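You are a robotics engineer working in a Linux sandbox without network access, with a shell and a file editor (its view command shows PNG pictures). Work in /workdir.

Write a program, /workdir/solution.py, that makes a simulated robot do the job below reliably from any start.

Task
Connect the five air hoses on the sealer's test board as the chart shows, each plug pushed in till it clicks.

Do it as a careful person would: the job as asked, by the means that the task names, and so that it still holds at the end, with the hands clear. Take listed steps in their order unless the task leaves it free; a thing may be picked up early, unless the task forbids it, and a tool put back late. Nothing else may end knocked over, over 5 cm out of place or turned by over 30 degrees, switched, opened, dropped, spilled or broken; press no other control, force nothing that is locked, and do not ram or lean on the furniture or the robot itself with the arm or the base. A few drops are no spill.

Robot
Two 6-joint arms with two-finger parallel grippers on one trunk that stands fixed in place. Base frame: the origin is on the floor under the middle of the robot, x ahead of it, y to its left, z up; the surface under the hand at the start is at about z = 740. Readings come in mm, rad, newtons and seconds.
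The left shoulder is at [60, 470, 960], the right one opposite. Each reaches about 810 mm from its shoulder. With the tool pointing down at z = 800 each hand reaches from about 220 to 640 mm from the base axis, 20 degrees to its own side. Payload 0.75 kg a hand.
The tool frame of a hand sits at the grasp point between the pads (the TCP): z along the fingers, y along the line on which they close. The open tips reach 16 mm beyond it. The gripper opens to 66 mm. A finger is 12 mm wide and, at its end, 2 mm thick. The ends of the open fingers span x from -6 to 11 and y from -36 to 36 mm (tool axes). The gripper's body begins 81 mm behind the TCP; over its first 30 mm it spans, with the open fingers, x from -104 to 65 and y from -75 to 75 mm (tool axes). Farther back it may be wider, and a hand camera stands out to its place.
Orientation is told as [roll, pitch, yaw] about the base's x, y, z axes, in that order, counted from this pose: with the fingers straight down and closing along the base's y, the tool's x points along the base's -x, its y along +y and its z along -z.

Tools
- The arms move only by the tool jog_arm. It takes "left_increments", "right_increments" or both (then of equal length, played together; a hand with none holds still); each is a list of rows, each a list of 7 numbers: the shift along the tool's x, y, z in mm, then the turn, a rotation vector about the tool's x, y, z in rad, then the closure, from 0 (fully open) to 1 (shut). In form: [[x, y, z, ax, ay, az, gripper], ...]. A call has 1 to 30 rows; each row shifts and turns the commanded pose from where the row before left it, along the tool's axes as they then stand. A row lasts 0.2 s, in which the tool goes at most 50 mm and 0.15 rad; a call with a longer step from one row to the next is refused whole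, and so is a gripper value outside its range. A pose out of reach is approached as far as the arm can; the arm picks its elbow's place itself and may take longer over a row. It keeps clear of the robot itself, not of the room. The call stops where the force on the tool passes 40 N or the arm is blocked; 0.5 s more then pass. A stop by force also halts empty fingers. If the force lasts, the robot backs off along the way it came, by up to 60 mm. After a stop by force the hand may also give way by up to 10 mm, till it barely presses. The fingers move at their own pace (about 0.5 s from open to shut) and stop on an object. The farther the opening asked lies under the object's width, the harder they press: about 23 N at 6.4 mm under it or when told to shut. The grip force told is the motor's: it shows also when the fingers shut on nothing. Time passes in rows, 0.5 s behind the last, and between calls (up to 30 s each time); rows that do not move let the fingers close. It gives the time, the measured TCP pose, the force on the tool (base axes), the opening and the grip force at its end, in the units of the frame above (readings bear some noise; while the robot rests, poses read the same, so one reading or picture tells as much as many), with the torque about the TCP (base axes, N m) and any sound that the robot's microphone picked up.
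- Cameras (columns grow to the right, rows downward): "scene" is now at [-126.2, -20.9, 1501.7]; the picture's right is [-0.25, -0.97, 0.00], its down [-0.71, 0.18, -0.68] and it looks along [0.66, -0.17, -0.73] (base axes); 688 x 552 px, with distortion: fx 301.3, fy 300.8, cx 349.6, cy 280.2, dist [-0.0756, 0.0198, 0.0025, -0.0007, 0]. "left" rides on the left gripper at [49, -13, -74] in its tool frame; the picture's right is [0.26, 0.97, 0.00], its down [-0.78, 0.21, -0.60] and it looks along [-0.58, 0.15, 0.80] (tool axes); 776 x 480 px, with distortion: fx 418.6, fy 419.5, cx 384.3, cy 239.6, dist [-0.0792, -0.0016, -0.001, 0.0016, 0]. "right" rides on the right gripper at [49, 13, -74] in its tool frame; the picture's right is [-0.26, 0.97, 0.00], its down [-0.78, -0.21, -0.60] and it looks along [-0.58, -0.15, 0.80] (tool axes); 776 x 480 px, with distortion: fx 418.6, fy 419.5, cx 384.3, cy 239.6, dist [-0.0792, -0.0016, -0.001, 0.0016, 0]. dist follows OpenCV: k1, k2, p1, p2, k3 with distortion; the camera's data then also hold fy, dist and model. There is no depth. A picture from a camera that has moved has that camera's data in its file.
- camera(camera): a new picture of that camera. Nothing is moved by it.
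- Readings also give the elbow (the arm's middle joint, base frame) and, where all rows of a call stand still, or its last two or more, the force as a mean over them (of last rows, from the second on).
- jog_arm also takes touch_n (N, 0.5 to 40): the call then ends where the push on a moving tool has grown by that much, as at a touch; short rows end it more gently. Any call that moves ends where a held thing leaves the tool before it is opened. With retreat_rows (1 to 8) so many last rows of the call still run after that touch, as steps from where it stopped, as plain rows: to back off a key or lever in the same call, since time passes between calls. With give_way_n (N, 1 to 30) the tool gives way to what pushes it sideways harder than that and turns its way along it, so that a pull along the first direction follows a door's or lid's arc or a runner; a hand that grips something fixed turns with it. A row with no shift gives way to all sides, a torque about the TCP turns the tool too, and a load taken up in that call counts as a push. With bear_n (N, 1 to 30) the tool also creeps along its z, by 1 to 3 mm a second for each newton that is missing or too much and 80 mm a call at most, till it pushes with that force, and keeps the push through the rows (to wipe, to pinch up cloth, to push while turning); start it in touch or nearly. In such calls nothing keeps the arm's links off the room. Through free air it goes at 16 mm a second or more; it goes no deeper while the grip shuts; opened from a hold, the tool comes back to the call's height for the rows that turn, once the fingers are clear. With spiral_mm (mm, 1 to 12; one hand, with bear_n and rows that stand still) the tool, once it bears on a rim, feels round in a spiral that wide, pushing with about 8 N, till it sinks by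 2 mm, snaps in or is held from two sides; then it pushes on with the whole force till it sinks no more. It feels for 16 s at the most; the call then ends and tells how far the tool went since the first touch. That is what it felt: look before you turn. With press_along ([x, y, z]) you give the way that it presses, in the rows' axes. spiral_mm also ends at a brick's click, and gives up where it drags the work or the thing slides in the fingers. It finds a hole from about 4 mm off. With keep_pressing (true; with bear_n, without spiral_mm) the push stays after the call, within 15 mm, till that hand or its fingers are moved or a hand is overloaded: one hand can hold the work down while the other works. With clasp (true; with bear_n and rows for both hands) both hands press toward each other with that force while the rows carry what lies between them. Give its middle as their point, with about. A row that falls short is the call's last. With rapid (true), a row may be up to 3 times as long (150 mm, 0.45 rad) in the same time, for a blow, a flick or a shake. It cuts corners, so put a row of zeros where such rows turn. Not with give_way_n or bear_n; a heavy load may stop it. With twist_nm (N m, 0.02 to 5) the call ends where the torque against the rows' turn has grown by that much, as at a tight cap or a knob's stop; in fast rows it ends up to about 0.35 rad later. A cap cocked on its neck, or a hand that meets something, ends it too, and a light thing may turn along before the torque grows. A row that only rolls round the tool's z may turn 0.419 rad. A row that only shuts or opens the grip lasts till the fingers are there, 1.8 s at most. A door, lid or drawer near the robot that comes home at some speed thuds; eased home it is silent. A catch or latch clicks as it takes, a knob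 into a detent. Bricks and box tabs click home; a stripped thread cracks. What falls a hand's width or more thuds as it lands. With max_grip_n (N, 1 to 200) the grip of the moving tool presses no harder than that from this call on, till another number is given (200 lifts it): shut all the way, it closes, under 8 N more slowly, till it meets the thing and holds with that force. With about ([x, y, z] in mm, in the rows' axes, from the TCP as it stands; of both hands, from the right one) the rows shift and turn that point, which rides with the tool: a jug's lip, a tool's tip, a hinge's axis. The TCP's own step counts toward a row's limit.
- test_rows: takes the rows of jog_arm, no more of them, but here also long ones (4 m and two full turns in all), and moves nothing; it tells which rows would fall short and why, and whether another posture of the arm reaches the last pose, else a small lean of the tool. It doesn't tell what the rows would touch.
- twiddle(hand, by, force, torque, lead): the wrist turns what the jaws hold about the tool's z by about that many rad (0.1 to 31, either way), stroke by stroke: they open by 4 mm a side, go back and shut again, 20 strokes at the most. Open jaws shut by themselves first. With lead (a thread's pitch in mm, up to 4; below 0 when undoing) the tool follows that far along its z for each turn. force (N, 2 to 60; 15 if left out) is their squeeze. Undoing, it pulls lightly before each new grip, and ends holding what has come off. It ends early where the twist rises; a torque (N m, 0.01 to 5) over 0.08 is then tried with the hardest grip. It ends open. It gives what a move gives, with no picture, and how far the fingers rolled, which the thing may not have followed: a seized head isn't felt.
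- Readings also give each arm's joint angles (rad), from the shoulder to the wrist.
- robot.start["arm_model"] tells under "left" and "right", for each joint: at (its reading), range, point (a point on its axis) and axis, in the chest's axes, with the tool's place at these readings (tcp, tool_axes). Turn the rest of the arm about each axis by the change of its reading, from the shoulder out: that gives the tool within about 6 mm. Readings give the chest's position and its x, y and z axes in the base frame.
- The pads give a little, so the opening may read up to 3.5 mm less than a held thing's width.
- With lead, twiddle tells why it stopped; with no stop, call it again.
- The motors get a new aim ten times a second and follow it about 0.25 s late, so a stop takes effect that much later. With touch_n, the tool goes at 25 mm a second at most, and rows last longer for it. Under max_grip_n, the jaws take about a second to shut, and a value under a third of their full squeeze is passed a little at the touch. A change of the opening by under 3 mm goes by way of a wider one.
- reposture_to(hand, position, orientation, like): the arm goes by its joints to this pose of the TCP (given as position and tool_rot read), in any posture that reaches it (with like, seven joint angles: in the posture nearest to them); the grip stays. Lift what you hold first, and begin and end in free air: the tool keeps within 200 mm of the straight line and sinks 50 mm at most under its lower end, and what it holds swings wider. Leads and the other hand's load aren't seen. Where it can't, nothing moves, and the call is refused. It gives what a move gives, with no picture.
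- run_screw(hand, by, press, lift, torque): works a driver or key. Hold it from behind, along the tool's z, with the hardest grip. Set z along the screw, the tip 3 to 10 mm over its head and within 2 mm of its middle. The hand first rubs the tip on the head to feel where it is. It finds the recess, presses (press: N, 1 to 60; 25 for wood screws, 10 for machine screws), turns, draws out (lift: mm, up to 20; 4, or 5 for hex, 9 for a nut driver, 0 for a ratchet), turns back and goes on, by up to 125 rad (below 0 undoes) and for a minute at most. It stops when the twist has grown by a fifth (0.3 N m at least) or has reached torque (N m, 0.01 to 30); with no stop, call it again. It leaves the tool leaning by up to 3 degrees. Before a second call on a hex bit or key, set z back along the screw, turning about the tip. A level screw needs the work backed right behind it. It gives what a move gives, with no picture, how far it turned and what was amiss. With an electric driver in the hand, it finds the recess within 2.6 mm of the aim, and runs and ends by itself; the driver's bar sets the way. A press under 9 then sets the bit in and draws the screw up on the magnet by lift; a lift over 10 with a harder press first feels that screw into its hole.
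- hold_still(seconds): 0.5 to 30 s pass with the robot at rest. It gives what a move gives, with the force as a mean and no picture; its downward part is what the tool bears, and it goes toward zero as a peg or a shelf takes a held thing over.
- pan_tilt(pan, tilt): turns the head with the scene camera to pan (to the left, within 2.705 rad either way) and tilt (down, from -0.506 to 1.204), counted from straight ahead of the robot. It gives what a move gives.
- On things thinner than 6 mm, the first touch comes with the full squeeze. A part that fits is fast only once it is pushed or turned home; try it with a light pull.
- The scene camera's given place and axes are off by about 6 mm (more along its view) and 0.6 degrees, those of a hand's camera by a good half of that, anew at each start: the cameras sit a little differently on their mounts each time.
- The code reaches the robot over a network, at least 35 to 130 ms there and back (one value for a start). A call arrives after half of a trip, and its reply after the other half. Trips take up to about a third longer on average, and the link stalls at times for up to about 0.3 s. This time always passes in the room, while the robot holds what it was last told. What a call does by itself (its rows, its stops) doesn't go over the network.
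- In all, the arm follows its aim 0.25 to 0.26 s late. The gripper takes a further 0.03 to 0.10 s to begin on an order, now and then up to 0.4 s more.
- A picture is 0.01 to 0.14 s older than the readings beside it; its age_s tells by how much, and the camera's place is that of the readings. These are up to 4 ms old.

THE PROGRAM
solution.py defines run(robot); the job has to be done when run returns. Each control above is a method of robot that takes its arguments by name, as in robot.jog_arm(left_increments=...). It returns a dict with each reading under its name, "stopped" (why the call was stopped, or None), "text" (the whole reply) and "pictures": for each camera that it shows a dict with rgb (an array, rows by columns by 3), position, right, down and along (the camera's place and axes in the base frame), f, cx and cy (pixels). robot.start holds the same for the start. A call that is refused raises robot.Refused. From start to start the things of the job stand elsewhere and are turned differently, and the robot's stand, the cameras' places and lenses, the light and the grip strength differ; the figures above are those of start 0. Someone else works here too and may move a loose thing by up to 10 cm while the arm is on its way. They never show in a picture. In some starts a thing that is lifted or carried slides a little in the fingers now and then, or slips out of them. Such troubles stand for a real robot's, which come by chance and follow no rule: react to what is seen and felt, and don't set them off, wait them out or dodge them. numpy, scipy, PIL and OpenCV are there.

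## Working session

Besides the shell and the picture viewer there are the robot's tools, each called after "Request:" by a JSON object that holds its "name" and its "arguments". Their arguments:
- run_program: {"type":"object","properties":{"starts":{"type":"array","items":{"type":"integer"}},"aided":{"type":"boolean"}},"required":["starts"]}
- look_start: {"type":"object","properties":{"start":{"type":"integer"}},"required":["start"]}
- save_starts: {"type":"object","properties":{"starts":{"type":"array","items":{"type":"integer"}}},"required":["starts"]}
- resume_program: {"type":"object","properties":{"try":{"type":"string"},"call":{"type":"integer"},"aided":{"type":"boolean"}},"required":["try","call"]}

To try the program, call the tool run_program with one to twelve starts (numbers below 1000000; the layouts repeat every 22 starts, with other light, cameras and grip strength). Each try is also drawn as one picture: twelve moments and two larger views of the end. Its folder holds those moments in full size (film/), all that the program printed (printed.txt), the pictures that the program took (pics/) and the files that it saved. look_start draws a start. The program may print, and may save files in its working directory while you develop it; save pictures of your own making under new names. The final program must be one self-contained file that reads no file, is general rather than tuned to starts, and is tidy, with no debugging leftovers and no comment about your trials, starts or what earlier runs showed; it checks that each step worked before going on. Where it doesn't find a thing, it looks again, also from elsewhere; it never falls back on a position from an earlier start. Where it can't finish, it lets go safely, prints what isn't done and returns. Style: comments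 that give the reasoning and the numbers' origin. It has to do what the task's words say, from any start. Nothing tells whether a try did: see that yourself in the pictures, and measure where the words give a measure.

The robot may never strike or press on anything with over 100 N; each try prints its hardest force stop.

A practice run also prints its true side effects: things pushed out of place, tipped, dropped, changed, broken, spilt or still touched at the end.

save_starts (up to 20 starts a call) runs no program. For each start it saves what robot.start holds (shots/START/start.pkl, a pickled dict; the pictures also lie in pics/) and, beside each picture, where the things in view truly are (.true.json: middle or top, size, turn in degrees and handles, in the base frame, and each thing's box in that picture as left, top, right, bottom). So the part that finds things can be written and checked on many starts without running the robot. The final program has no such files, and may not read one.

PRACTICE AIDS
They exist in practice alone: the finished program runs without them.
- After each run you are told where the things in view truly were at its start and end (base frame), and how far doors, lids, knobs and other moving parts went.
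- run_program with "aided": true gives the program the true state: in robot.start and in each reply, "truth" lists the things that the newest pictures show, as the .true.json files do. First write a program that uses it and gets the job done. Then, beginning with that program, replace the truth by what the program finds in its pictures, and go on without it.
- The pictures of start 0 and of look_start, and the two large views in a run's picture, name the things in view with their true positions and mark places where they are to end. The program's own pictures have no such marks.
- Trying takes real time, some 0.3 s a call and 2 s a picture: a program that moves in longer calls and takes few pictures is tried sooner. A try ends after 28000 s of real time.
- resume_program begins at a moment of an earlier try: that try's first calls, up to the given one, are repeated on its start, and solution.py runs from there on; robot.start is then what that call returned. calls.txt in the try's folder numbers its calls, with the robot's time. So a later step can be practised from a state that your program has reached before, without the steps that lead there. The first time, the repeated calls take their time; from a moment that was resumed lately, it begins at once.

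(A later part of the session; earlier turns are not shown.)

View /workdir/tmp/a.png

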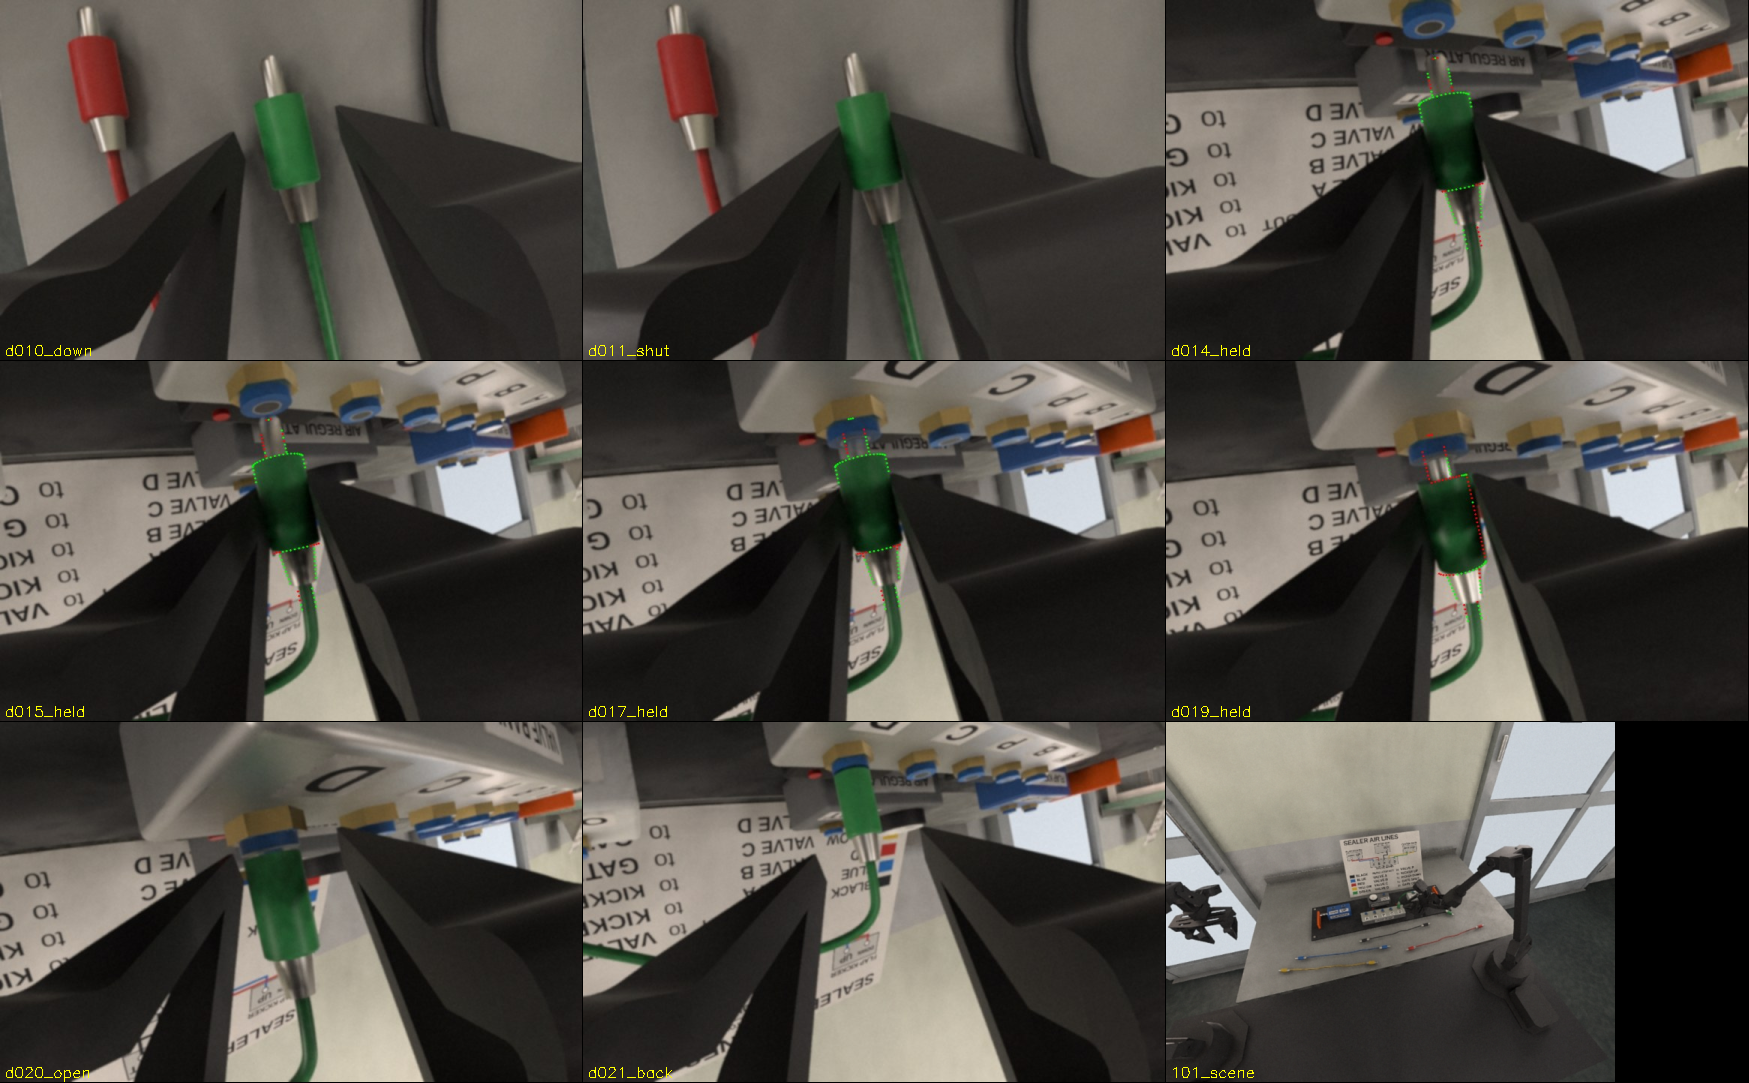

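```bash
cd /workdir && ls dev dev/src runs && cat dev/src/a_geometry.py dev/src/b_edges.py
```

```text
dev:
ba0.pkl
devlog.py
exp1.py
exp2.py
exp3.py
exp_common.py
kin.py
lib.py
mont.py
ortho.py
src
t1.py
t10.py
t11.py
t12.py
t2.py
t3.py
t4.py
t5.py
t6.py
t7.py
t8.py
t9.py

dev/src:
a_geometry.py
b_edges.py
c_shapes.py
d_kinematics.py
e_arm.py

runs:
002_start1
004_start0
005_start0
005_start22
006_start0
import itertools

import cv2
import numpy as np
from scipy.spatial import cKDTree
from scipy.spatial.transform import Rotation

# ---------------------------------------------------------------------------
# Geometry.  Lengths are in mm, angles in rad; a pose is a 4 x 4 matrix.
# ---------------------------------------------------------------------------

EX, EY, EZ = np.eye(3)
DEG = np.pi / 180


def unit(v):
    v = np.asarray(v, float)
    return v / np.maximum(np.linalg.norm(v, axis=-1, keepdims=True), 1e-9)


def norm(v):
    return np.linalg.norm(v, axis=-1)


def rot(vector):
    return cv2.Rodrigues(np.asarray(vector, float))[0]


def rotvec(matrix):
    return Rotation.from_matrix(matrix).as_rotvec()


def wrap(angle):
    return (angle + np.pi) % (2 * np.pi) - np.pi


def pose(axes=None, place=(0, 0, 0)):
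    out = np.eye(4)
    if axes is not None:
        out[:3, :3] = axes
    out[:3, 3] = place
    return out


def inverse(frame):
    return pose(frame[:3, :3].T, -frame[:3, :3].T @ frame[:3, 3])


def apply(frame, points):
    return np.asarray(points, float) @ frame[:3, :3].T + frame[:3, 3]


def shifted(frame, by):
    return pose(frame[:3, :3], frame[:3, 3] + by)


def nudge(step):
    """The pose made of a rotation vector and a shift (six numbers)."""
    return pose(rot(step[:3]), step[3:])


def step_between(a, b):
    """The six numbers with which a @ nudge(step) gives b."""
    between = inverse(a) @ b
    return np.r_[rotvec(between[:3, :3]), between[:3, 3]]


def blend(a, b, share):
    return a @ nudge(share * step_between(a, b))


def axes_from(z, x_near):
    """Right-handed axes with this z, and x as near to x_near as may be."""
    z = unit(z)
    y = unit(np.cross(z, x_near))
    return np.column_stack([np.cross(y, z), y, z])


def spread(turn, shift):
    """Covariance of a nudge from its standard deviations."""
    return np.diag(np.r_[np.broadcast_to(turn, 3), np.broadcast_to(shift, 3)] ** 2.0)


# ---------------------------------------------------------------------------
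# Fitting a known shape to the edges in a picture.  Glare whites out whole
# faces, so shapes are found by their many edges and not by patches of colour.
# ---------------------------------------------------------------------------

# How the colour (red, green, blue) inside an edge differs from that outside.
BRIGHTER = np.array([1, 1, 1]) / 3
DARKER = -BRIGHTER
BLUER = np.array([-0.8, -0.2, 1.0])
REDDER = np.array([1.0, -0.5, -0.5])
GREENER = np.array([-0.7, 1.0, -0.3])
YELLOWER = np.array([0.6, 0.4, -1.0])
ANY_CHANGE = np.zeros(3)

# One point on an edge: `round` is the radius of a rounded edge or of a
# cylinder about `at`, `slack` how far the true edge may lie from the model's.
EDGE = np.dtype([("at", float, 3), ("along", float, 3), ("out", float, 3),
                 ("tint", float, 3), ("round", float), ("slack", float)])


def edge_points(at, along, out, tint, rounding=0.0, slack=0.1):
    points = np.zeros(len(at), EDGE)
    for key, value in zip(EDGE.names, (at, along, out, tint, rounding, slack)):
        points[key] = value
    return points


def line_edge(a, b, out, tint, spacing, rounding=0.0, slack=0.1):
    a, b = np.asarray(a, float), np.asarray(b, float)
    count = max(2, int(norm(b - a) / spacing))
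    shares = (np.arange(count) + 0.7) / (count + 0.4)
    return edge_points(a + shares[:, None] * (b - a), unit(b - a), out, tint, rounding, slack)


def rectangle_edge(middle, half_u, half_v, tint, spacing, slack=0.1):
    middle = np.asarray(middle, float)
    return np.concatenate([
        line_edge(middle + u - v, middle + u + v, unit(u), tint, spacing, slack=slack)
        for u, v in ((half_u, half_v), (-half_u, half_v), (half_v, half_u), (-half_v, half_u))])


def circle_edge(middle, radius, tint, count, slack=0.1):
    """A circle about the z axis."""
    angles = (np.arange(count) + 0.5) * 2 * np.pi / count
    out = np.column_stack([np.cos(angles), np.sin(angles), 0 * angles])
    return edge_points(middle + radius * out, np.cross(EZ, out), out, tint, slack=slack)


def cylinder_sides(foot, top, radius, eye, tint, spacing, slack=0.1):
    across = unit(np.cross(np.subtract(top, foot), eye - foot))
    return np.concatenate([line_edge(foot, top, sign * across, tint, spacing, radius, slack)
                           for sign in (1, -1)])


def cylinder_outline(foot, height, radius, eye, tint, count):
    """The outline of an upright cylinder as the eye sees it."""
    foot = np.asarray(foot, float)
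    top = foot + height * EZ
    parts = [cylinder_sides(foot, top, radius, eye, tint, 2 * np.pi * radius / count)]
    for middle, cap in ((foot, -EZ), (top, EZ)):
        rim = circle_edge(middle, radius, tint, count)
        to_eye = eye - rim["at"]
        rim = rim[(to_eye @ cap > 0) != (np.sum(to_eye * rim["out"], 1) > 0)]
        rim["out"] += cap
        parts.append(rim)
    return np.concatenate(parts)


def box_outline(low, high, eye, tint, spacing, rounding, slack):
    """The edges of a box that part a face turned to the eye from one turned away."""
    ends = np.array([np.add(low, rounding), np.subtract(high, rounding)])
    parts = [np.zeros(0, EDGE)]
    for k, first, second in itertools.product(range(3), (0, 1), (0, 1)):
        i, j = (k + 1) % 3, (k + 2) % 3
        a, b, out = ends[0].copy(), ends[1].copy(), np.zeros(3)
        a[i] = b[i] = ends[first, i]
        a[j] = b[j] = ends[second, j]
        out[i], out[j] = 2 * first - 1, 2 * second - 1
        if ((eye - a)[i] * out[i] > 0) != ((eye - a)[j] * out[j] > 0):
            parts.append(line_edge(a, b, out, tint, spacing, rounding, slack))
    return np.concatenate(parts)


def hidden_by_box(points, eye, low, high):
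    """Which points the box hides from the eye (slab test)."""
    way = eye - points
    way = np.where(np.abs(way) < 1e-9, 1e-9, way)
    a, b = (low - points) / way, (high - points) / way
    enter, leave = np.minimum(a, b).max(1), np.maximum(a, b).min(1)
    return (leave > np.maximum(enter, 0)) & (enter < 1)


class View:
    """A picture with its lens; `frame` is the camera's pose in the base frame."""

    def __init__(self, picture):
        self.rgb = cv2.GaussianBlur(np.asarray(picture["rgb"], np.float32), (0, 0), 0.7)
        self.height, self.width = self.rgb.shape[:2]
        self.focal = np.array([picture["f"], picture.get("fy", picture["f"])], float)
        self.centre = np.array([picture["cx"], picture["cy"]], float)
        self.dist = np.array(picture.get("dist", np.zeros(5)), float)
        self.frame = pose(axes_from(picture["along"], picture["right"]), picture["position"])
        self.open = np.ones((self.height, self.width), np.uint8)   # 0 where a finger is

    def pixels(self, points):
        """Pixels of points given in the camera's frame (OpenCV's lens model)."""
        x, y = np.moveaxis(points[..., :2] / np.maximum(points[..., 2:], 1.0), -1, 0)
        k1, k2, p1, p2, k3 = self.dist
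        r2 = np.minimum(x * x + y * y, 3.0)   # the polynomial folds back far outside
        gain = 1 + r2 * (k1 + r2 * (k2 + r2 * k3))
        near = r2 < 3.0
        u = x * gain + near * (2 * p1 * x * y + p2 * (r2 + 2 * x * x))
        v = y * gain + near * (p1 * (r2 + 2 * y * y) + 2 * p2 * x * y)
        return np.stack([u, v], -1) * self.focal + self.centre

    def project(self, points):
        return self.pixels(apply(inverse(self.frame), points))

    def rays(self, pixels):
        lens = np.array([[self.focal[0], 0, self.centre[0]],
                         [0, self.focal[1], self.centre[1]], [0, 0, 1]])
        flat = cv2.undistortPoints(np.array(pixels, float).reshape(-1, 1, 2), lens, self.dist)
        return unit(np.c_[flat[:, 0], np.ones(len(flat))]) @ self.frame[:3, :3].T

    def on_level(self, pixels, z):
        rays, eye = self.rays(pixels), self.frame[:3, 3]
        return eye + rays * ((z - eye[2]) / rays[:, 2:])

    def shows(self, pixels):
        """Which pixels lie in the picture and not behind a finger."""
        u, v = np.moveaxis(np.rint(np.clip(pixels, -1e5, 1e5)).astype(int), -1, 0)
        inside = (u >= 2) & (u < self.width - 2) & (v >= 2) & (v < self.height - 2)
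        return inside & (self.open[np.where(inside, v, 0), np.where(inside, u, 0)] > 0)

    def colours(self, pixels):
        grid = np.clip(pixels, -1e4, 1e4).astype(np.float32)
        rows = grid.reshape(len(grid), -1, 2)
        found = cv2.remap(self.rgb, rows, None, cv2.INTER_LINEAR, borderMode=cv2.BORDER_REPLICATE)
        return found.reshape(grid.shape[:-1] + (3,))


class Fit:
    """Fits a shape's pose in the camera's frame, from a guess and its covariance.

    `shape(eye)` gives the edges seen from a place in the shape's frame.  The
    covariance is that of a nudge of the frame `pivot`, which carries the shape.
    After run(): `frame`, its covariance `cov`, `support` (edge points found
    where they should be) and `share` (their part of all that could be seen).
    """

    def __init__(self, view, shape, guess, cov, pivot=None):
        self.view, self.shape, self.prior = view, shape, cov
        self.pivot = guess if pivot is None else pivot
        self.offset = inverse(self.pivot) @ guess
        self.frame, self.cov, self.step = guess, cov, np.zeros(6)
        self.support = self.share = 0.0
        self.score = -np.inf

    def _frame(self, step):
        return self.pivot @ nudge(step) @ self.offset

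    def _layout(self, step, margin):
        """The edges near the picture, their pixels, outward normals and Jacobian."""
        frame, view = self._frame(step), self.view
        eye = inverse(frame)[:3, 3]
        edges = self.shape(eye)
        side = unit(np.cross(edges["along"], edges["at"] - eye))
        side *= np.where(np.sum(side * edges["out"], 1) < 0, -1, 1)[:, None]
        at = edges["at"] + side * edges["round"][:, None]
        seen = apply(frame, at)
        pixels = view.pixels(seen)
        size = np.array([view.width, view.height])
        keep = (seen[:, 2] > 30) & np.all(np.abs(pixels - size / 2) < size / 2 + margin, 1)
        edges, at, side, pixels = edges[keep], at[keep], side[keep], pixels[keep]
        along = unit(view.pixels(apply(frame, at + 0.05 * edges["along"])) - pixels)
        normals = along[:, ::-1] * [1, -1]
        outward = view.pixels(apply(frame, at + 0.05 * side)) - pixels
        normals *= np.where(np.sum(normals * outward, 1) < 0, -1, 1)[:, None]
        jacobian = np.stack([view.pixels(apply(self._frame(step + change), at)) - pixels
                             for change in 1e-4 * np.eye(6)], -1) / 1e-4
        slack = np.hypot(0.4, edges["slack"] * view.focal[0] / seen[keep, 2])
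        return edges, pixels, normals, jacobian, slack

    def _candidates(self, count):
        """Coarse-to-fine beam search over the poses that the covariance allows."""
        edges, pixels, normals, jacobian, _ = self._layout(np.zeros(6), 40)
        if len(edges) < 8:
            return []
        # Axes of the search: a step of 1 along one moves the edges by 1 px (rms).
        root = np.linalg.cholesky(self.prior)
        motion = jacobian.reshape(-1, 6) @ root
        variance, directions = np.linalg.eigh(motion.T @ motion / len(edges))
        sigma = np.sqrt(np.maximum(variance, 1e-9))
        basis = root @ directions / sigma
        stride = 2.0
        while np.prod(2 * np.rint(2.8 * sigma / stride) + 1) > 9000:
            stride *= 1.2
        beam = np.array(list(itertools.product(
            *[stride * np.arange(-n, n + 1) for n in np.rint(2.8 * sigma / stride)])))
        while True:
            some = thinned(pixels, normals, max(4.0, stride))
            moves = (jacobian[some] @ basis).astype(np.float32)
            score = self._blurred_score(edges[some], pixels[some], normals[some],
                                        moves, beam, stride)
            score -= 0.25 * np.sum((beam / sigma) ** 2, 1)
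            if stride <= 2.0:
                return best_apart(beam, score, 5.0, count) @ basis.T
            beam = best_apart(beam, score, 1.2 * stride, 14)
            stride = max(2.0, stride / 1.8)
            around = [s for s in itertools.product(*[(-1, 0, 1) if 3 * s > stride else (0,)
                                                     for s in sigma])
                      if np.count_nonzero(s) <= 3]
            beam = (beam[:, None] + stride * np.array(around)).reshape(-1, 6)

    def _blurred_score(self, edges, pixels, normals, moves, beam, stride):
        view, blur = self.view, 0.6 * stride
        weight = cv2.GaussianBlur(view.open.astype(np.float32), (0, 0), blur)[..., None]
        soft = cv2.GaussianBlur(view.rgb * view.open[..., None], (0, 0), blur) / (weight + 1e-4)
        score = np.zeros(len(beam))
        for tint in np.unique(edges["tint"], axis=0):
            own = np.all(edges["tint"] == tint, 1)
            plane = soft @ (tint if tint.any() else BRIGHTER).astype(np.float32)
            # Slope times 2.5 * blur is the height of the step in grey levels.
            slopes = [np.pad(cv2.Sobel(plane, cv2.CV_32F, dx, 1 - dx) * view.open, 1).ravel()
                      * (2.5 * blur / 8) for dx in (1, 0)]
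            at = pixels[own].astype(np.float32)[..., None] + moves[own] @ beam.T.astype(np.float32)
            index = (np.clip(at[:, 1] + 1.5, 0, view.height + 1).astype(np.int32) * (view.width + 2)
                     + np.clip(at[:, 0] + 1.5, 0, view.width + 1).astype(np.int32))
            way = normals[own].astype(np.float32)
            drop = -(slopes[0][index] * way[:, :1] + slopes[1][index] * way[:, 1:])
            strength = drop / (np.abs(drop) + 20)
            score += (np.maximum(strength, 0.4 * strength) if tint.any()
                      else 0.6 * np.abs(strength)).sum(0)
        return score

    def _measure(self, edges, pixels, normals, reach):
        """For each edge point: the offset to the picture's edge, and trust in it."""
        offsets = np.arange(-reach - 2, reach + 3)
        ends = pixels[:, None] + normals[:, None] * offsets[:, None]
        along = normals[:, None, ::-1] * [1, -1]
        profile = sum(self.view.colours(ends + k * along) for k in (-1.2, 0, 1.2)) / 3
        change = profile[:, :-2] - profile[:, 2:]
        drop = np.where(edges["tint"].any(1)[:, None],
                        np.einsum("nsc,nc->ns", change, edges["tint"]), norm(change) / 1.7)
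        before, here, after = drop[:, :-2], drop[:, 1:-1], drop[:, 2:]
        offsets, shown = offsets[2:-2], self.view.shows(ends[:, 2:-2])
        trust = (here >= before) * (here > after) * (here > 3) * shown * here / (np.abs(here) + 6)
        best = np.argmax(trust * np.exp(-0.5 * (offsets / reach) ** 2), 1)
        pick = np.arange(len(best)), best
        bend = np.maximum(2 * here[pick] - before[pick] - after[pick], 1e-6)
        between = np.clip(0.5 * (after[pick] - before[pick]) / bend, -0.5, 0.5)
        return offsets[best] + between, trust[pick], shown[:, reach]

    def _refine(self, step):
        """Robust Gauss-Newton from this step; keeps the result if it is the best so far."""
        stiffness = np.linalg.inv(self.prior)
        for reach in (5, 3, 2):
            edges, pixels, normals, jacobian, slack = self._layout(step, 0)
            if len(edges) < 8:
                return
            offset, trust, shown = self._measure(edges, pixels, normals, reach)
            rows = np.einsum("nu,nuk->nk", normals, jacobian)
            change = np.zeros(6)
            for width in (reach, 0.6 * reach, 0.4 * reach, 0.3 * reach):
                miss = offset - rows @ change
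                weight = trust / slack ** 2 / (1 + (miss / (width + slack)) ** 2) ** 2
                # Neighbouring points share their errors: each counts a quarter.
                normal = 0.25 * (rows.T * weight) @ rows + stiffness
                change = np.linalg.solve(normal, 0.25 * (rows.T * weight) @ offset
                                         - stiffness @ step)
            step = step + change
        agree = trust * np.exp(-0.5 * ((offset - rows @ change) / (1.5 * slack)) ** 2)
        score = agree.sum() - 0.15 * shown.sum() - 0.5 * step @ stiffness @ step
        if score > self.score:
            self.score, self.step, self.frame = score, step, self._frame(step)
            self.cov = np.linalg.inv(normal)
            self.support, self.share = agree.sum(), agree.sum() / max(shown.sum(), 1)
            self.edges, self.agree = edges[shown], agree[shown]

    def run(self, tries=3):
        for step in self._candidates(tries):
            self._refine(step)
        return self


def thinned(pixels, normals, cell):
    """Indices of about one edge point per cell and direction, 450 at the most."""
    quadrant = np.rint(np.arctan2(normals[:, 1], normals[:, 0]) * 2 / np.pi) % 4
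    index = np.unique(np.c_[np.floor(pixels / cell), quadrant], axis=0, return_index=True)[1]
    return index[np.linspace(0, len(index) - 1, min(len(index), 450)).astype(int)]


def best_apart(points, score, distance, count):
    """The best-scoring points that lie at least this far from each other."""
    kept, score = [], score.astype(float)
    while len(kept) < count and np.isfinite(score.max()):
        kept.append(points[np.argmax(score)])
        score[norm(points - kept[-1]) < distance] = -np.inf
    return np.array(kept)
```

```bash
cd /workdir && cat dev/src/c_shapes.py dev/src/d_kinematics.py dev/src/e_arm.py
```

```text
# ---------------------------------------------------------------------------
# The things, measured by photogrammetry from the hand cameras.
# Board frame: origin on the table under the board's middle, x away from the
# robot, y to the left, z up.
# ---------------------------------------------------------------------------

PLATE = ((-97, -344, 0), (106.5, 344, 8))
BLOCKS = {  # low corner, high corner, colour against the plate
    "valve bank": ((-74.7, -104.8, 8), (-19.5, 104.8, 38), BRIGHTER),
    "regulator": ((25.5, -55, 8), (80.3, 55, 44), BRIGHTER),
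    "kicker": ((0.3, 150.2, 8), (55.4, 259.8, 44), BLUER),
    "gate": ((0.3, -259.8, 8), (55.4, -150.2, 44), BRIGHTER),
    "kicker paddle": ((-42, 300, 11), (43.5, 308.2, 40.6), REDDER),
    "gate paddle": ((-7, -308.2, 11), (62.7, -300, 40.6), REDDER),
}
SOCKETS = {  # the middle of each mouth
    "valve A": (-37, 80, 46), "valve B": (-37, 40, 46), "valve P": (-37, 0, 46),
    "valve C": (-37, -40, 46), "valve D": (-37, -80, 46), "regulator OUT": (63, -30, 52),
    "kicker UP": (38, 180, 52), "kicker DOWN": (38, 230, 52),
    "gate OPEN": (38, -180, 52), "gate SHUT": (38, -230, 52),
}
COLLAR_RADIUS, COLLAR_HEIGHT, MOUTH_RADIUS, SOCKET_HEIGHT = 6.9, 3.7, 3.95, 8.0
LABEL_AHEAD, LABEL_HALF = 25.0, (9.1, 10.05, 21.1)
GAUGE, GAUGE_RADIUS = np.array([53.0, 27, 55.9]), 19.1


def board_edges(eye):
    parts = [box_outline(*PLATE, eye, DARKER, 12, 1.0, 1.0),
             circle_edge(GAUGE, GAUGE_RADIUS, BRIGHTER, 32, 0.2)]
    for low, high, tint in BLOCKS.values():
        parts.append(box_outline(low, high, eye, tint, 6, 2.0, 0.6))
    for name, mouth in SOCKETS.items():
        mouth = np.array(mouth, float)
        half_width = LABEL_HALF[1 if name.startswith("valve") else 2]
        parts += [cylinder_outline(mouth - COLLAR_HEIGHT * EZ, COLLAR_HEIGHT, COLLAR_RADIUS,
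                                   eye, BLUER, 24),
                  circle_edge(mouth, MOUTH_RADIUS, -BLUER, 12),
                  rectangle_edge(mouth - [LABEL_AHEAD, 0, SOCKET_HEIGHT], LABEL_HALF[0] * EX,
                                 half_width * EY, BRIGHTER, 3.9)]
    edges = np.concatenate(parts)
    for low, high, _ in BLOCKS.values():
        edges = edges[~hidden_by_box(edges["at"], eye, np.add(low, 2.2), np.subtract(high, 2.2))]
    return edges


# Plug frame: origin in the sleeve's middle, z toward the steel stem's tip.
SLEEVE_RADIUS, SLEEVE_HALF = 7.0, 12.0
STEM_RADIUS, PLUG_TIP, PLUG_TAIL, HOSE_RADIUS = 2.9, 24.0, -22.0, 2.0
TINTS = {"black": DARKER, "blue": BLUER, "red": REDDER, "yellow": YELLOWER, "green": GREENER}


def plug_edges(colour, eye):
    tint = TINTS[colour]
    across = unit(np.cross(EZ, eye))
    steel = [cylinder_sides(12.5 * EZ, 21 * EZ, STEM_RADIUS, eye, ANY_CHANGE, 1.0),
             line_edge(PLUG_TIP * EZ - across, PLUG_TIP * EZ + across, EZ, ANY_CHANGE, 0.6, slack=0.4),
             cylinder_sides(-23 * EZ, -30 * EZ, HOSE_RADIUS, eye, tint, 1.2, slack=0.4)]
    steel += [line_edge(sign * 4.9 * across - 12.5 * EZ, sign * 3.5 * across + PLUG_TAIL * EZ,
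                        sign * across, ANY_CHANGE, 1.2) for sign in (1, -1)]
    steel = np.concatenate(steel)
    # The sleeve hides what lies just beyond its far end.
    beyond = -np.sign(eye[2]) * steel["at"][:, 2] - SLEEVE_HALF
    steel = steel[(beyond < 0) | (beyond > SLEEVE_RADIUS * (abs(eye[2]) + SLEEVE_HALF) / norm(eye[:2]))]
    return np.concatenate([
        cylinder_outline(-SLEEVE_HALF * EZ, 2 * SLEEVE_HALF, SLEEVE_RADIUS, eye, tint, 40), steel])


# Fingers, in the tool frame, for the finger on the +y side with the jaws shut.
FINGER_TIP = np.array([[8.1, 0, 16], [-1.9, 0, 16]])
FINGER_BACK = np.array([[8.5, 0, 12.4], [11.9, 18.6, -15]])
FINGER_INSIDE = np.array([[8.1, 0, 16], [17.3, 2.8, -15]])
FINGER_FRONT = np.array([[-1.9, 0, 16], [-17.3, 4.1, -30]])
FINGER_HULL = np.array([[8.1, 0, 16], [-1.9, 0, 16], [8.1, 2, 16], [-1.9, 2, 16],
                        [28, 5, -48], [-23, 5, -48], [22, 22, -34], [-18, 22, -34],
                        [28, 26, -48], [-23, 26, -48], [22, 6, -75], [-20, 6, -75],
                        [22, 26, -75], [-20, 26, -75]])


def on_finger(points, sign, opening):
    return (points + opening / 2 * EY) * [1, sign, 1]


def finger_edges(opening, eye):
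    """The camera sits off the middle: it sees the far finger's inside, the near one's back."""
    parts = []
    for sign in (1, -1):
        upper = FINGER_BACK if sign * eye[1] > 0 else FINGER_INSIDE
        for ends, out, spacing in ((FINGER_TIP, (0, -1, 1), 1.0), (upper, (1, 0, 1), 1.5),
                                   (FINGER_FRONT, (-1, -1, 0), 2.0)):
            parts.append(line_edge(*on_finger(ends, sign, opening), np.multiply(out, [1, sign, 1]),
                                   DARKER, spacing))
    return np.concatenate(parts)


def mask_fingers(view, mount, opening):
    """Marks what the fingers hide; `mount` is the camera's pose in the tool frame."""
    pairs = np.array(list(itertools.combinations(FINGER_HULL, 2)))
    filled = np.concatenate([pairs[:, 0] * s + pairs[:, 1] * (1 - s) for s in np.linspace(0, 1, 7)])
    for sign in (1, -1):
        seen = apply(inverse(mount), on_finger(filled, sign, opening))
        seen = seen[norm(seen[:, :2]) < 1.7 * seen[:, 2]]
        hull = cv2.convexHull(np.rint(view.pixels(seen)).astype(np.int32))
        cv2.fillConvexPoly(view.open, hull, 0)
        cv2.polylines(view.open, [hull], True, 0, 7)


# ---------------------------------------------------------------------------
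# The arms.  Link lengths and joint ranges are those of robot.start["arm_model"].
# ---------------------------------------------------------------------------

SIDES = {"left": -1, "right": 1}   # the sense of waist, forearm roll and wrist roll
SHOULDERS = {"left": np.array([60.0, 470, 960]), "right": np.array([60.0, -470, 960])}
UPPER_ARM, FOREARM, HAND = np.array([59.5, 0, 300]), 300.0, 199.8
TOOL_AXES = np.array([[0, 0, 1.0], [0, 1, 0], [-1, 0, 0]])
DOWN = np.diag([-1.0, 1, -1])
# The joints' ranges, less 0.15 rad for their zero errors and for the lead over friction.
JOINT_LOW = np.array([-2.9, -1.65, 0.35, -2.9, -1.68, -2.9])
JOINT_HIGH = np.array([2.9, 1.1, 2.95, 2.9, 2.05, 2.9])


def about(axis, angle):
    c, s = np.cos(angle), np.sin(angle)
    return np.array((((1, 0, 0), (0, c, -s), (0, s, c)), ((c, 0, s), (0, 1, 0), (-s, 0, c)),
                     ((c, -s, 0), (s, c, 0), (0, 0, 1)))[axis])


def chain(side, joints, stretch=(0, 0, 0)):
    """The tool's pose, and a point on each joint's axis with that axis."""
    sense, shoulder = SIDES[side], SHOULDERS[side]
    upper = about(2, sense * joints[0]) @ about(1, joints[1])
    fore = upper @ about(1, joints[2] - np.pi / 2)
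    hand = fore @ about(0, sense * joints[3]) @ about(1, joints[4])
    elbow = shoulder + upper @ (UPPER_ARM + stretch[0] * EZ)
    wrist = elbow + fore[:, 0] * (FOREARM + stretch[1])
    tool = pose(hand @ about(0, sense * joints[5]) @ TOOL_AXES,
                wrist + hand[:, 0] * (HAND + stretch[2]))
    return (tool, np.array([shoulder, shoulder, elbow, wrist, wrist, wrist]),
            np.array([sense * EZ, upper[:, 1], upper[:, 1],
                      sense * fore[:, 0], hand[:, 1], sense * hand[:, 0]]))


def jacobian(side, joints, point):
    """Turn and shift (rows) of a point that rides on the tool, for each joint (columns)."""
    _, points, axes = chain(side, joints)
    return np.vstack([axes.T, np.cross(axes, point - points).T])


def joint_step(side, joints, now, goal):
    """The small joint change that takes a frame on the tool from `now` to `goal`."""
    weight = np.array([100, 100, 100, 1, 1, 1])   # 0.01 rad counts as much as 1 mm
    rows = weight[:, None] * jacobian(side, joints, now[:3, 3])
    miss = weight * np.r_[rotvec(goal[:3, :3] @ now[:3, :3].T), goal[:3, 3] - now[:3, 3]]
    return np.linalg.solve(rows.T @ rows + 25 * np.eye(6), rows.T @ miss)


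def postures(side, tool):
    """The elbow-up joint angles for a tool pose: wrist bent one way, and the other."""
    sense = SIDES[side]
    wrist = tool[:3, 3] - HAND * tool[:3, 2] - SHOULDERS[side]
    upper, kink = norm(UPPER_ARM), np.arctan2(UPPER_ARM[0], UPPER_ARM[2])
    cosine = (wrist @ wrist - upper ** 2 - FOREARM ** 2) / (2 * upper * FOREARM)
    if abs(cosine) >= 1:
        return []
    waist, bend = np.arctan2(wrist[1], wrist[0]), np.arccos(cosine)
    lean = (np.arctan2(norm(wrist[:2]), wrist[2])
            - np.arctan2(FOREARM * np.sin(bend), upper + FOREARM * cosine))
    rest = (about(2, waist) @ about(1, lean + bend - np.pi / 2)).T @ tool[:3, :3] @ TOOL_AXES.T
    pitch = np.arccos(np.clip(rest[0, 0], -1, 1))
    roll, spin = np.arctan2(rest[1, 0], -rest[2, 0]), np.arctan2(rest[0, 1], rest[0, 2])
    return [np.array([sense * waist, lean - kink, bend + kink, sense * wrap(roll + flip),
                      -pitch if flip else pitch, sense * wrap(spin + flip)])
            for flip in (0, np.pi)]


# Friction lets each joint rest anywhere between these leads of its aim over its
# angle (rad): the first shows after a move in its minus sense, the second after plus.
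FRICTION_LEADS = 1e-3 * np.array([[-3, -26, -11, -9, -9, -5], [4, 13, 9, 5, 11, 6]])
ROW_MM, ROW_RAD = 45.0, 0.14   # a little under jog_arm's limits
FULL_OPENING = 66.0

# Standard deviations of what calibration finds: joint zeros, the arm's stand
# (tilt, shift), three link lengths and the camera's mount (turn, shift).
CALIBRATION_SPREAD = np.r_[np.array([2, 1.5, 1.5, 4, 2.5, 2.5]) * DEG, [0.2 * DEG] * 2, 9, 9, 3,
                           [1.0] * 3, [0.4 * DEG] * 3, 3, 3, 5]


class Link:
    """The robot and its newest readings."""

    def __init__(self, robot):
        self.robot, self.readings = robot, robot.start

    def call(self, name, **arguments):
        self.readings = getattr(self.robot, name)(**arguments)
        return self.readings

    def picture(self, camera):
        return View(self.robot.camera(camera=camera)["pictures"][camera])


class Arm:
    """One arm.  Joint angles are the motors'; poses are true ones, by the calibration."""

    def __init__(self, link, side):
        self.link, self.side = link, side
        self.errors = np.zeros(len(CALIBRATION_SPREAD))
        self.error_cov = np.diag(CALIBRATION_SPREAD ** 2)
        self.sightings = []
        self.leads = FRICTION_LEADS.copy()
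        self.read()
        self.aim = self.told_tool
        self.aim_joints = self.joints
        self.jaws = self.opening
        self.told_mount = inverse(self.told_tool) @ link.picture(side).frame

    def read(self):
        readings = {key[len(self.side) + 1:]: value for key, value in self.link.readings.items()
                    if key.startswith(self.side + "_")}
        turn = Rotation.from_euler("xyz", readings["tool_rot"]).as_matrix()
        self.told_tool = pose(turn @ DOWN, readings["position"])
        self.opening = readings["gripper_width"]
        # The pose is read more finely than the joints are, so it corrects them.
        joints = np.delete(readings["joint angles"], 2)
        self.joints = joints + joint_step(self.side, joints, chain(self.side, joints)[0],
                                          self.told_tool)

    # -- the calibrated model --

    def tool_at(self, joints, errors=None):
        errors = self.errors if errors is None else errors
        shoulder = SHOULDERS[self.side]
        tool = shifted(chain(self.side, joints + errors[:6], errors[11:14])[0], -shoulder)
        return pose(about(0, errors[6]) @ about(1, errors[7]), shoulder + errors[8:11]) @ tool

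    def mount(self, errors=None):
        return self.told_mount @ nudge((self.errors if errors is None else errors)[14:])

    @property
    def tool(self):
        return self.tool_at(self.joints)

    def polish(self, joints, tool):
        for _ in range(4):
            joints = joints + joint_step(self.side, joints + self.errors[:6],
                                         self.tool_at(joints), tool)
        return joints

    def postures(self, tool):
        """Joint angles within range that give this pose to a few mm, the nearest first."""
        found = [joints - self.errors[:6]
                 for joints in postures(self.side, shifted(tool, -self.errors[8:11]))]
        found = [q for q in found if np.all((q > JOINT_LOW) & (q < JOINT_HIGH))]
        return sorted(found, key=lambda q: norm(q - self.joints))

    def slopes(self, predict):
        """How the pose predict(errors) is nudged by each of the errors."""
        now = predict(self.errors)
        steps = 1e-3 * np.diag(CALIBRATION_SPREAD)
        return np.array([step_between(now, predict(self.errors + step))
                         for step in steps]).T / steps.diagonal()

    def learn(self, predict, seen, cov):
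        """Adds the sighting that predict(errors) is the pose `seen`, and solves anew."""
        self.sightings.append((predict, seen, np.linalg.inv(cov)))
        for _ in range(3):
            normal = np.diag(CALIBRATION_SPREAD ** -2.0)
            pull = -normal @ self.errors
            for model, measured, weight in self.sightings:
                rows, miss = self.slopes(model), step_between(model(self.errors), measured)
                normal = normal + rows.T @ weight @ rows
                pull = pull + rows.T @ weight @ miss
            self.error_cov = np.linalg.inv(normal)
            self.errors = self.errors + self.error_cov @ pull

    def look(self):
        view = self.link.picture(self.side)
        view.frame = self.tool @ self.mount()
        mask_fingers(view, self.mount(), self.opening)
        return view

    # -- moving --

    def send(self, aims, pace=1.0, pause=0):
        """Leads the aim through these joint angles; False if the robot stopped early."""
        rows = []
        for goal in aims:
            start = self.aim_joints
            whole = step_between(self.aim, chain(self.side, goal)[0])
            count = max(norm(whole[:3]) / ROW_RAD, norm(whole[3:]) / ROW_MM,
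                        np.abs(goal - start).max() / 0.25, 0.01) / pace
            for share in np.linspace(0, 1, int(np.ceil(count)) + 1)[1:]:
                ahead = chain(self.side, start + share * (goal - start))[0]
                while True:
                    step = step_between(self.aim, ahead)
                    size = max(norm(step[:3]) / ROW_RAD, norm(step[3:]) / ROW_MM, 1e-6)
                    step /= np.ceil(size / 1.05)
                    self.aim = self.aim @ nudge(step)
                    rows.append([*step[3:], *step[:3]])
                    if size <= 1.05:
                        break
            self.aim_joints = goal
        closure = 1 - np.clip(self.jaws / FULL_OPENING, 0, 1)
        rows = [[float(v) for v in (*row, closure)] for row in rows + [[0] * 6] * pause]
        for first in range(0, len(rows), 30):
            reply = self.link.call("jog_arm", **{self.side + "_increments": rows[first:first + 30]})
            self.read()
            if reply["stopped"]:
                self.aim, self.aim_joints = self.told_tool, self.joints
                return False
        return True

    def lead_for(self, change):
        """The lead over friction for joints that are to move by `change`."""
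        low, high = self.leads
        return (low + high) / 2 + (high - low) / 2 * np.clip(change / 0.004, -1, 1)

    def follow(self, path, pace=1.0):
        """Moves through these joint angles, with the aim leading by what friction holds back."""
        before = [self.joints] + list(path[:-1])
        return self.send([q + self.lead_for(q - last) for q, last in zip(path, before)], pace)

    def set_jaws(self, opening):
        self.jaws = opening
        return self.send([], pause=1)

    def straight(self, tool, start=None):
        """Joint angles along the straight way to a pose."""
        joints = self.joints if start is None else start
        first = self.tool_at(joints)
        whole = step_between(first, tool)
        path = []
        for share in np.linspace(0, 1, 2 + int(max(norm(whole[3:]) / 30, norm(whole[:3]) / 0.1)))[1:]:
            joints = self.polish(joints, blend(first, tool, share))
            path.append(joints)
        return path

    def settle(self, point, goal, within, tries=8):
        """Brings a point of the tool frame to a place, with the three big joints alone.

        The wrist's joints slip in jerks of a millimetre or more, so they stay stuck."""
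        for _ in range(tries):
            place = apply(self.tool, point)
            LOG('   settle', place-goal, 1e3*(self.aim_joints-self.joints))
            if np.all(np.abs(goal - place) < within):
                return True
            rows = jacobian(self.side, self.joints + self.errors[:6], place)[3:, :3]
            change = np.linalg.solve(rows.T @ rows + 400 * np.eye(3), rows.T @ (goal - place))
            moving = np.flatnonzero(np.abs(change) * norm((rows.T / within)) > 0.4)
            sense = (change[moving] > 0).astype(int)
            aim = self.aim_joints.copy()
            aim[moving] = self.joints[moving] + change[moving] + self.leads[sense, moving]
            self.send([aim])
            seen = (self.aim_joints - self.joints)[moving]
            usual = FRICTION_LEADS[sense, moving]
            self.leads[sense, moving] = np.clip(seen, usual - 0.02, usual + 0.02)
        return bool(np.all(np.abs(goal - apply(self.tool, point)) < within))
```

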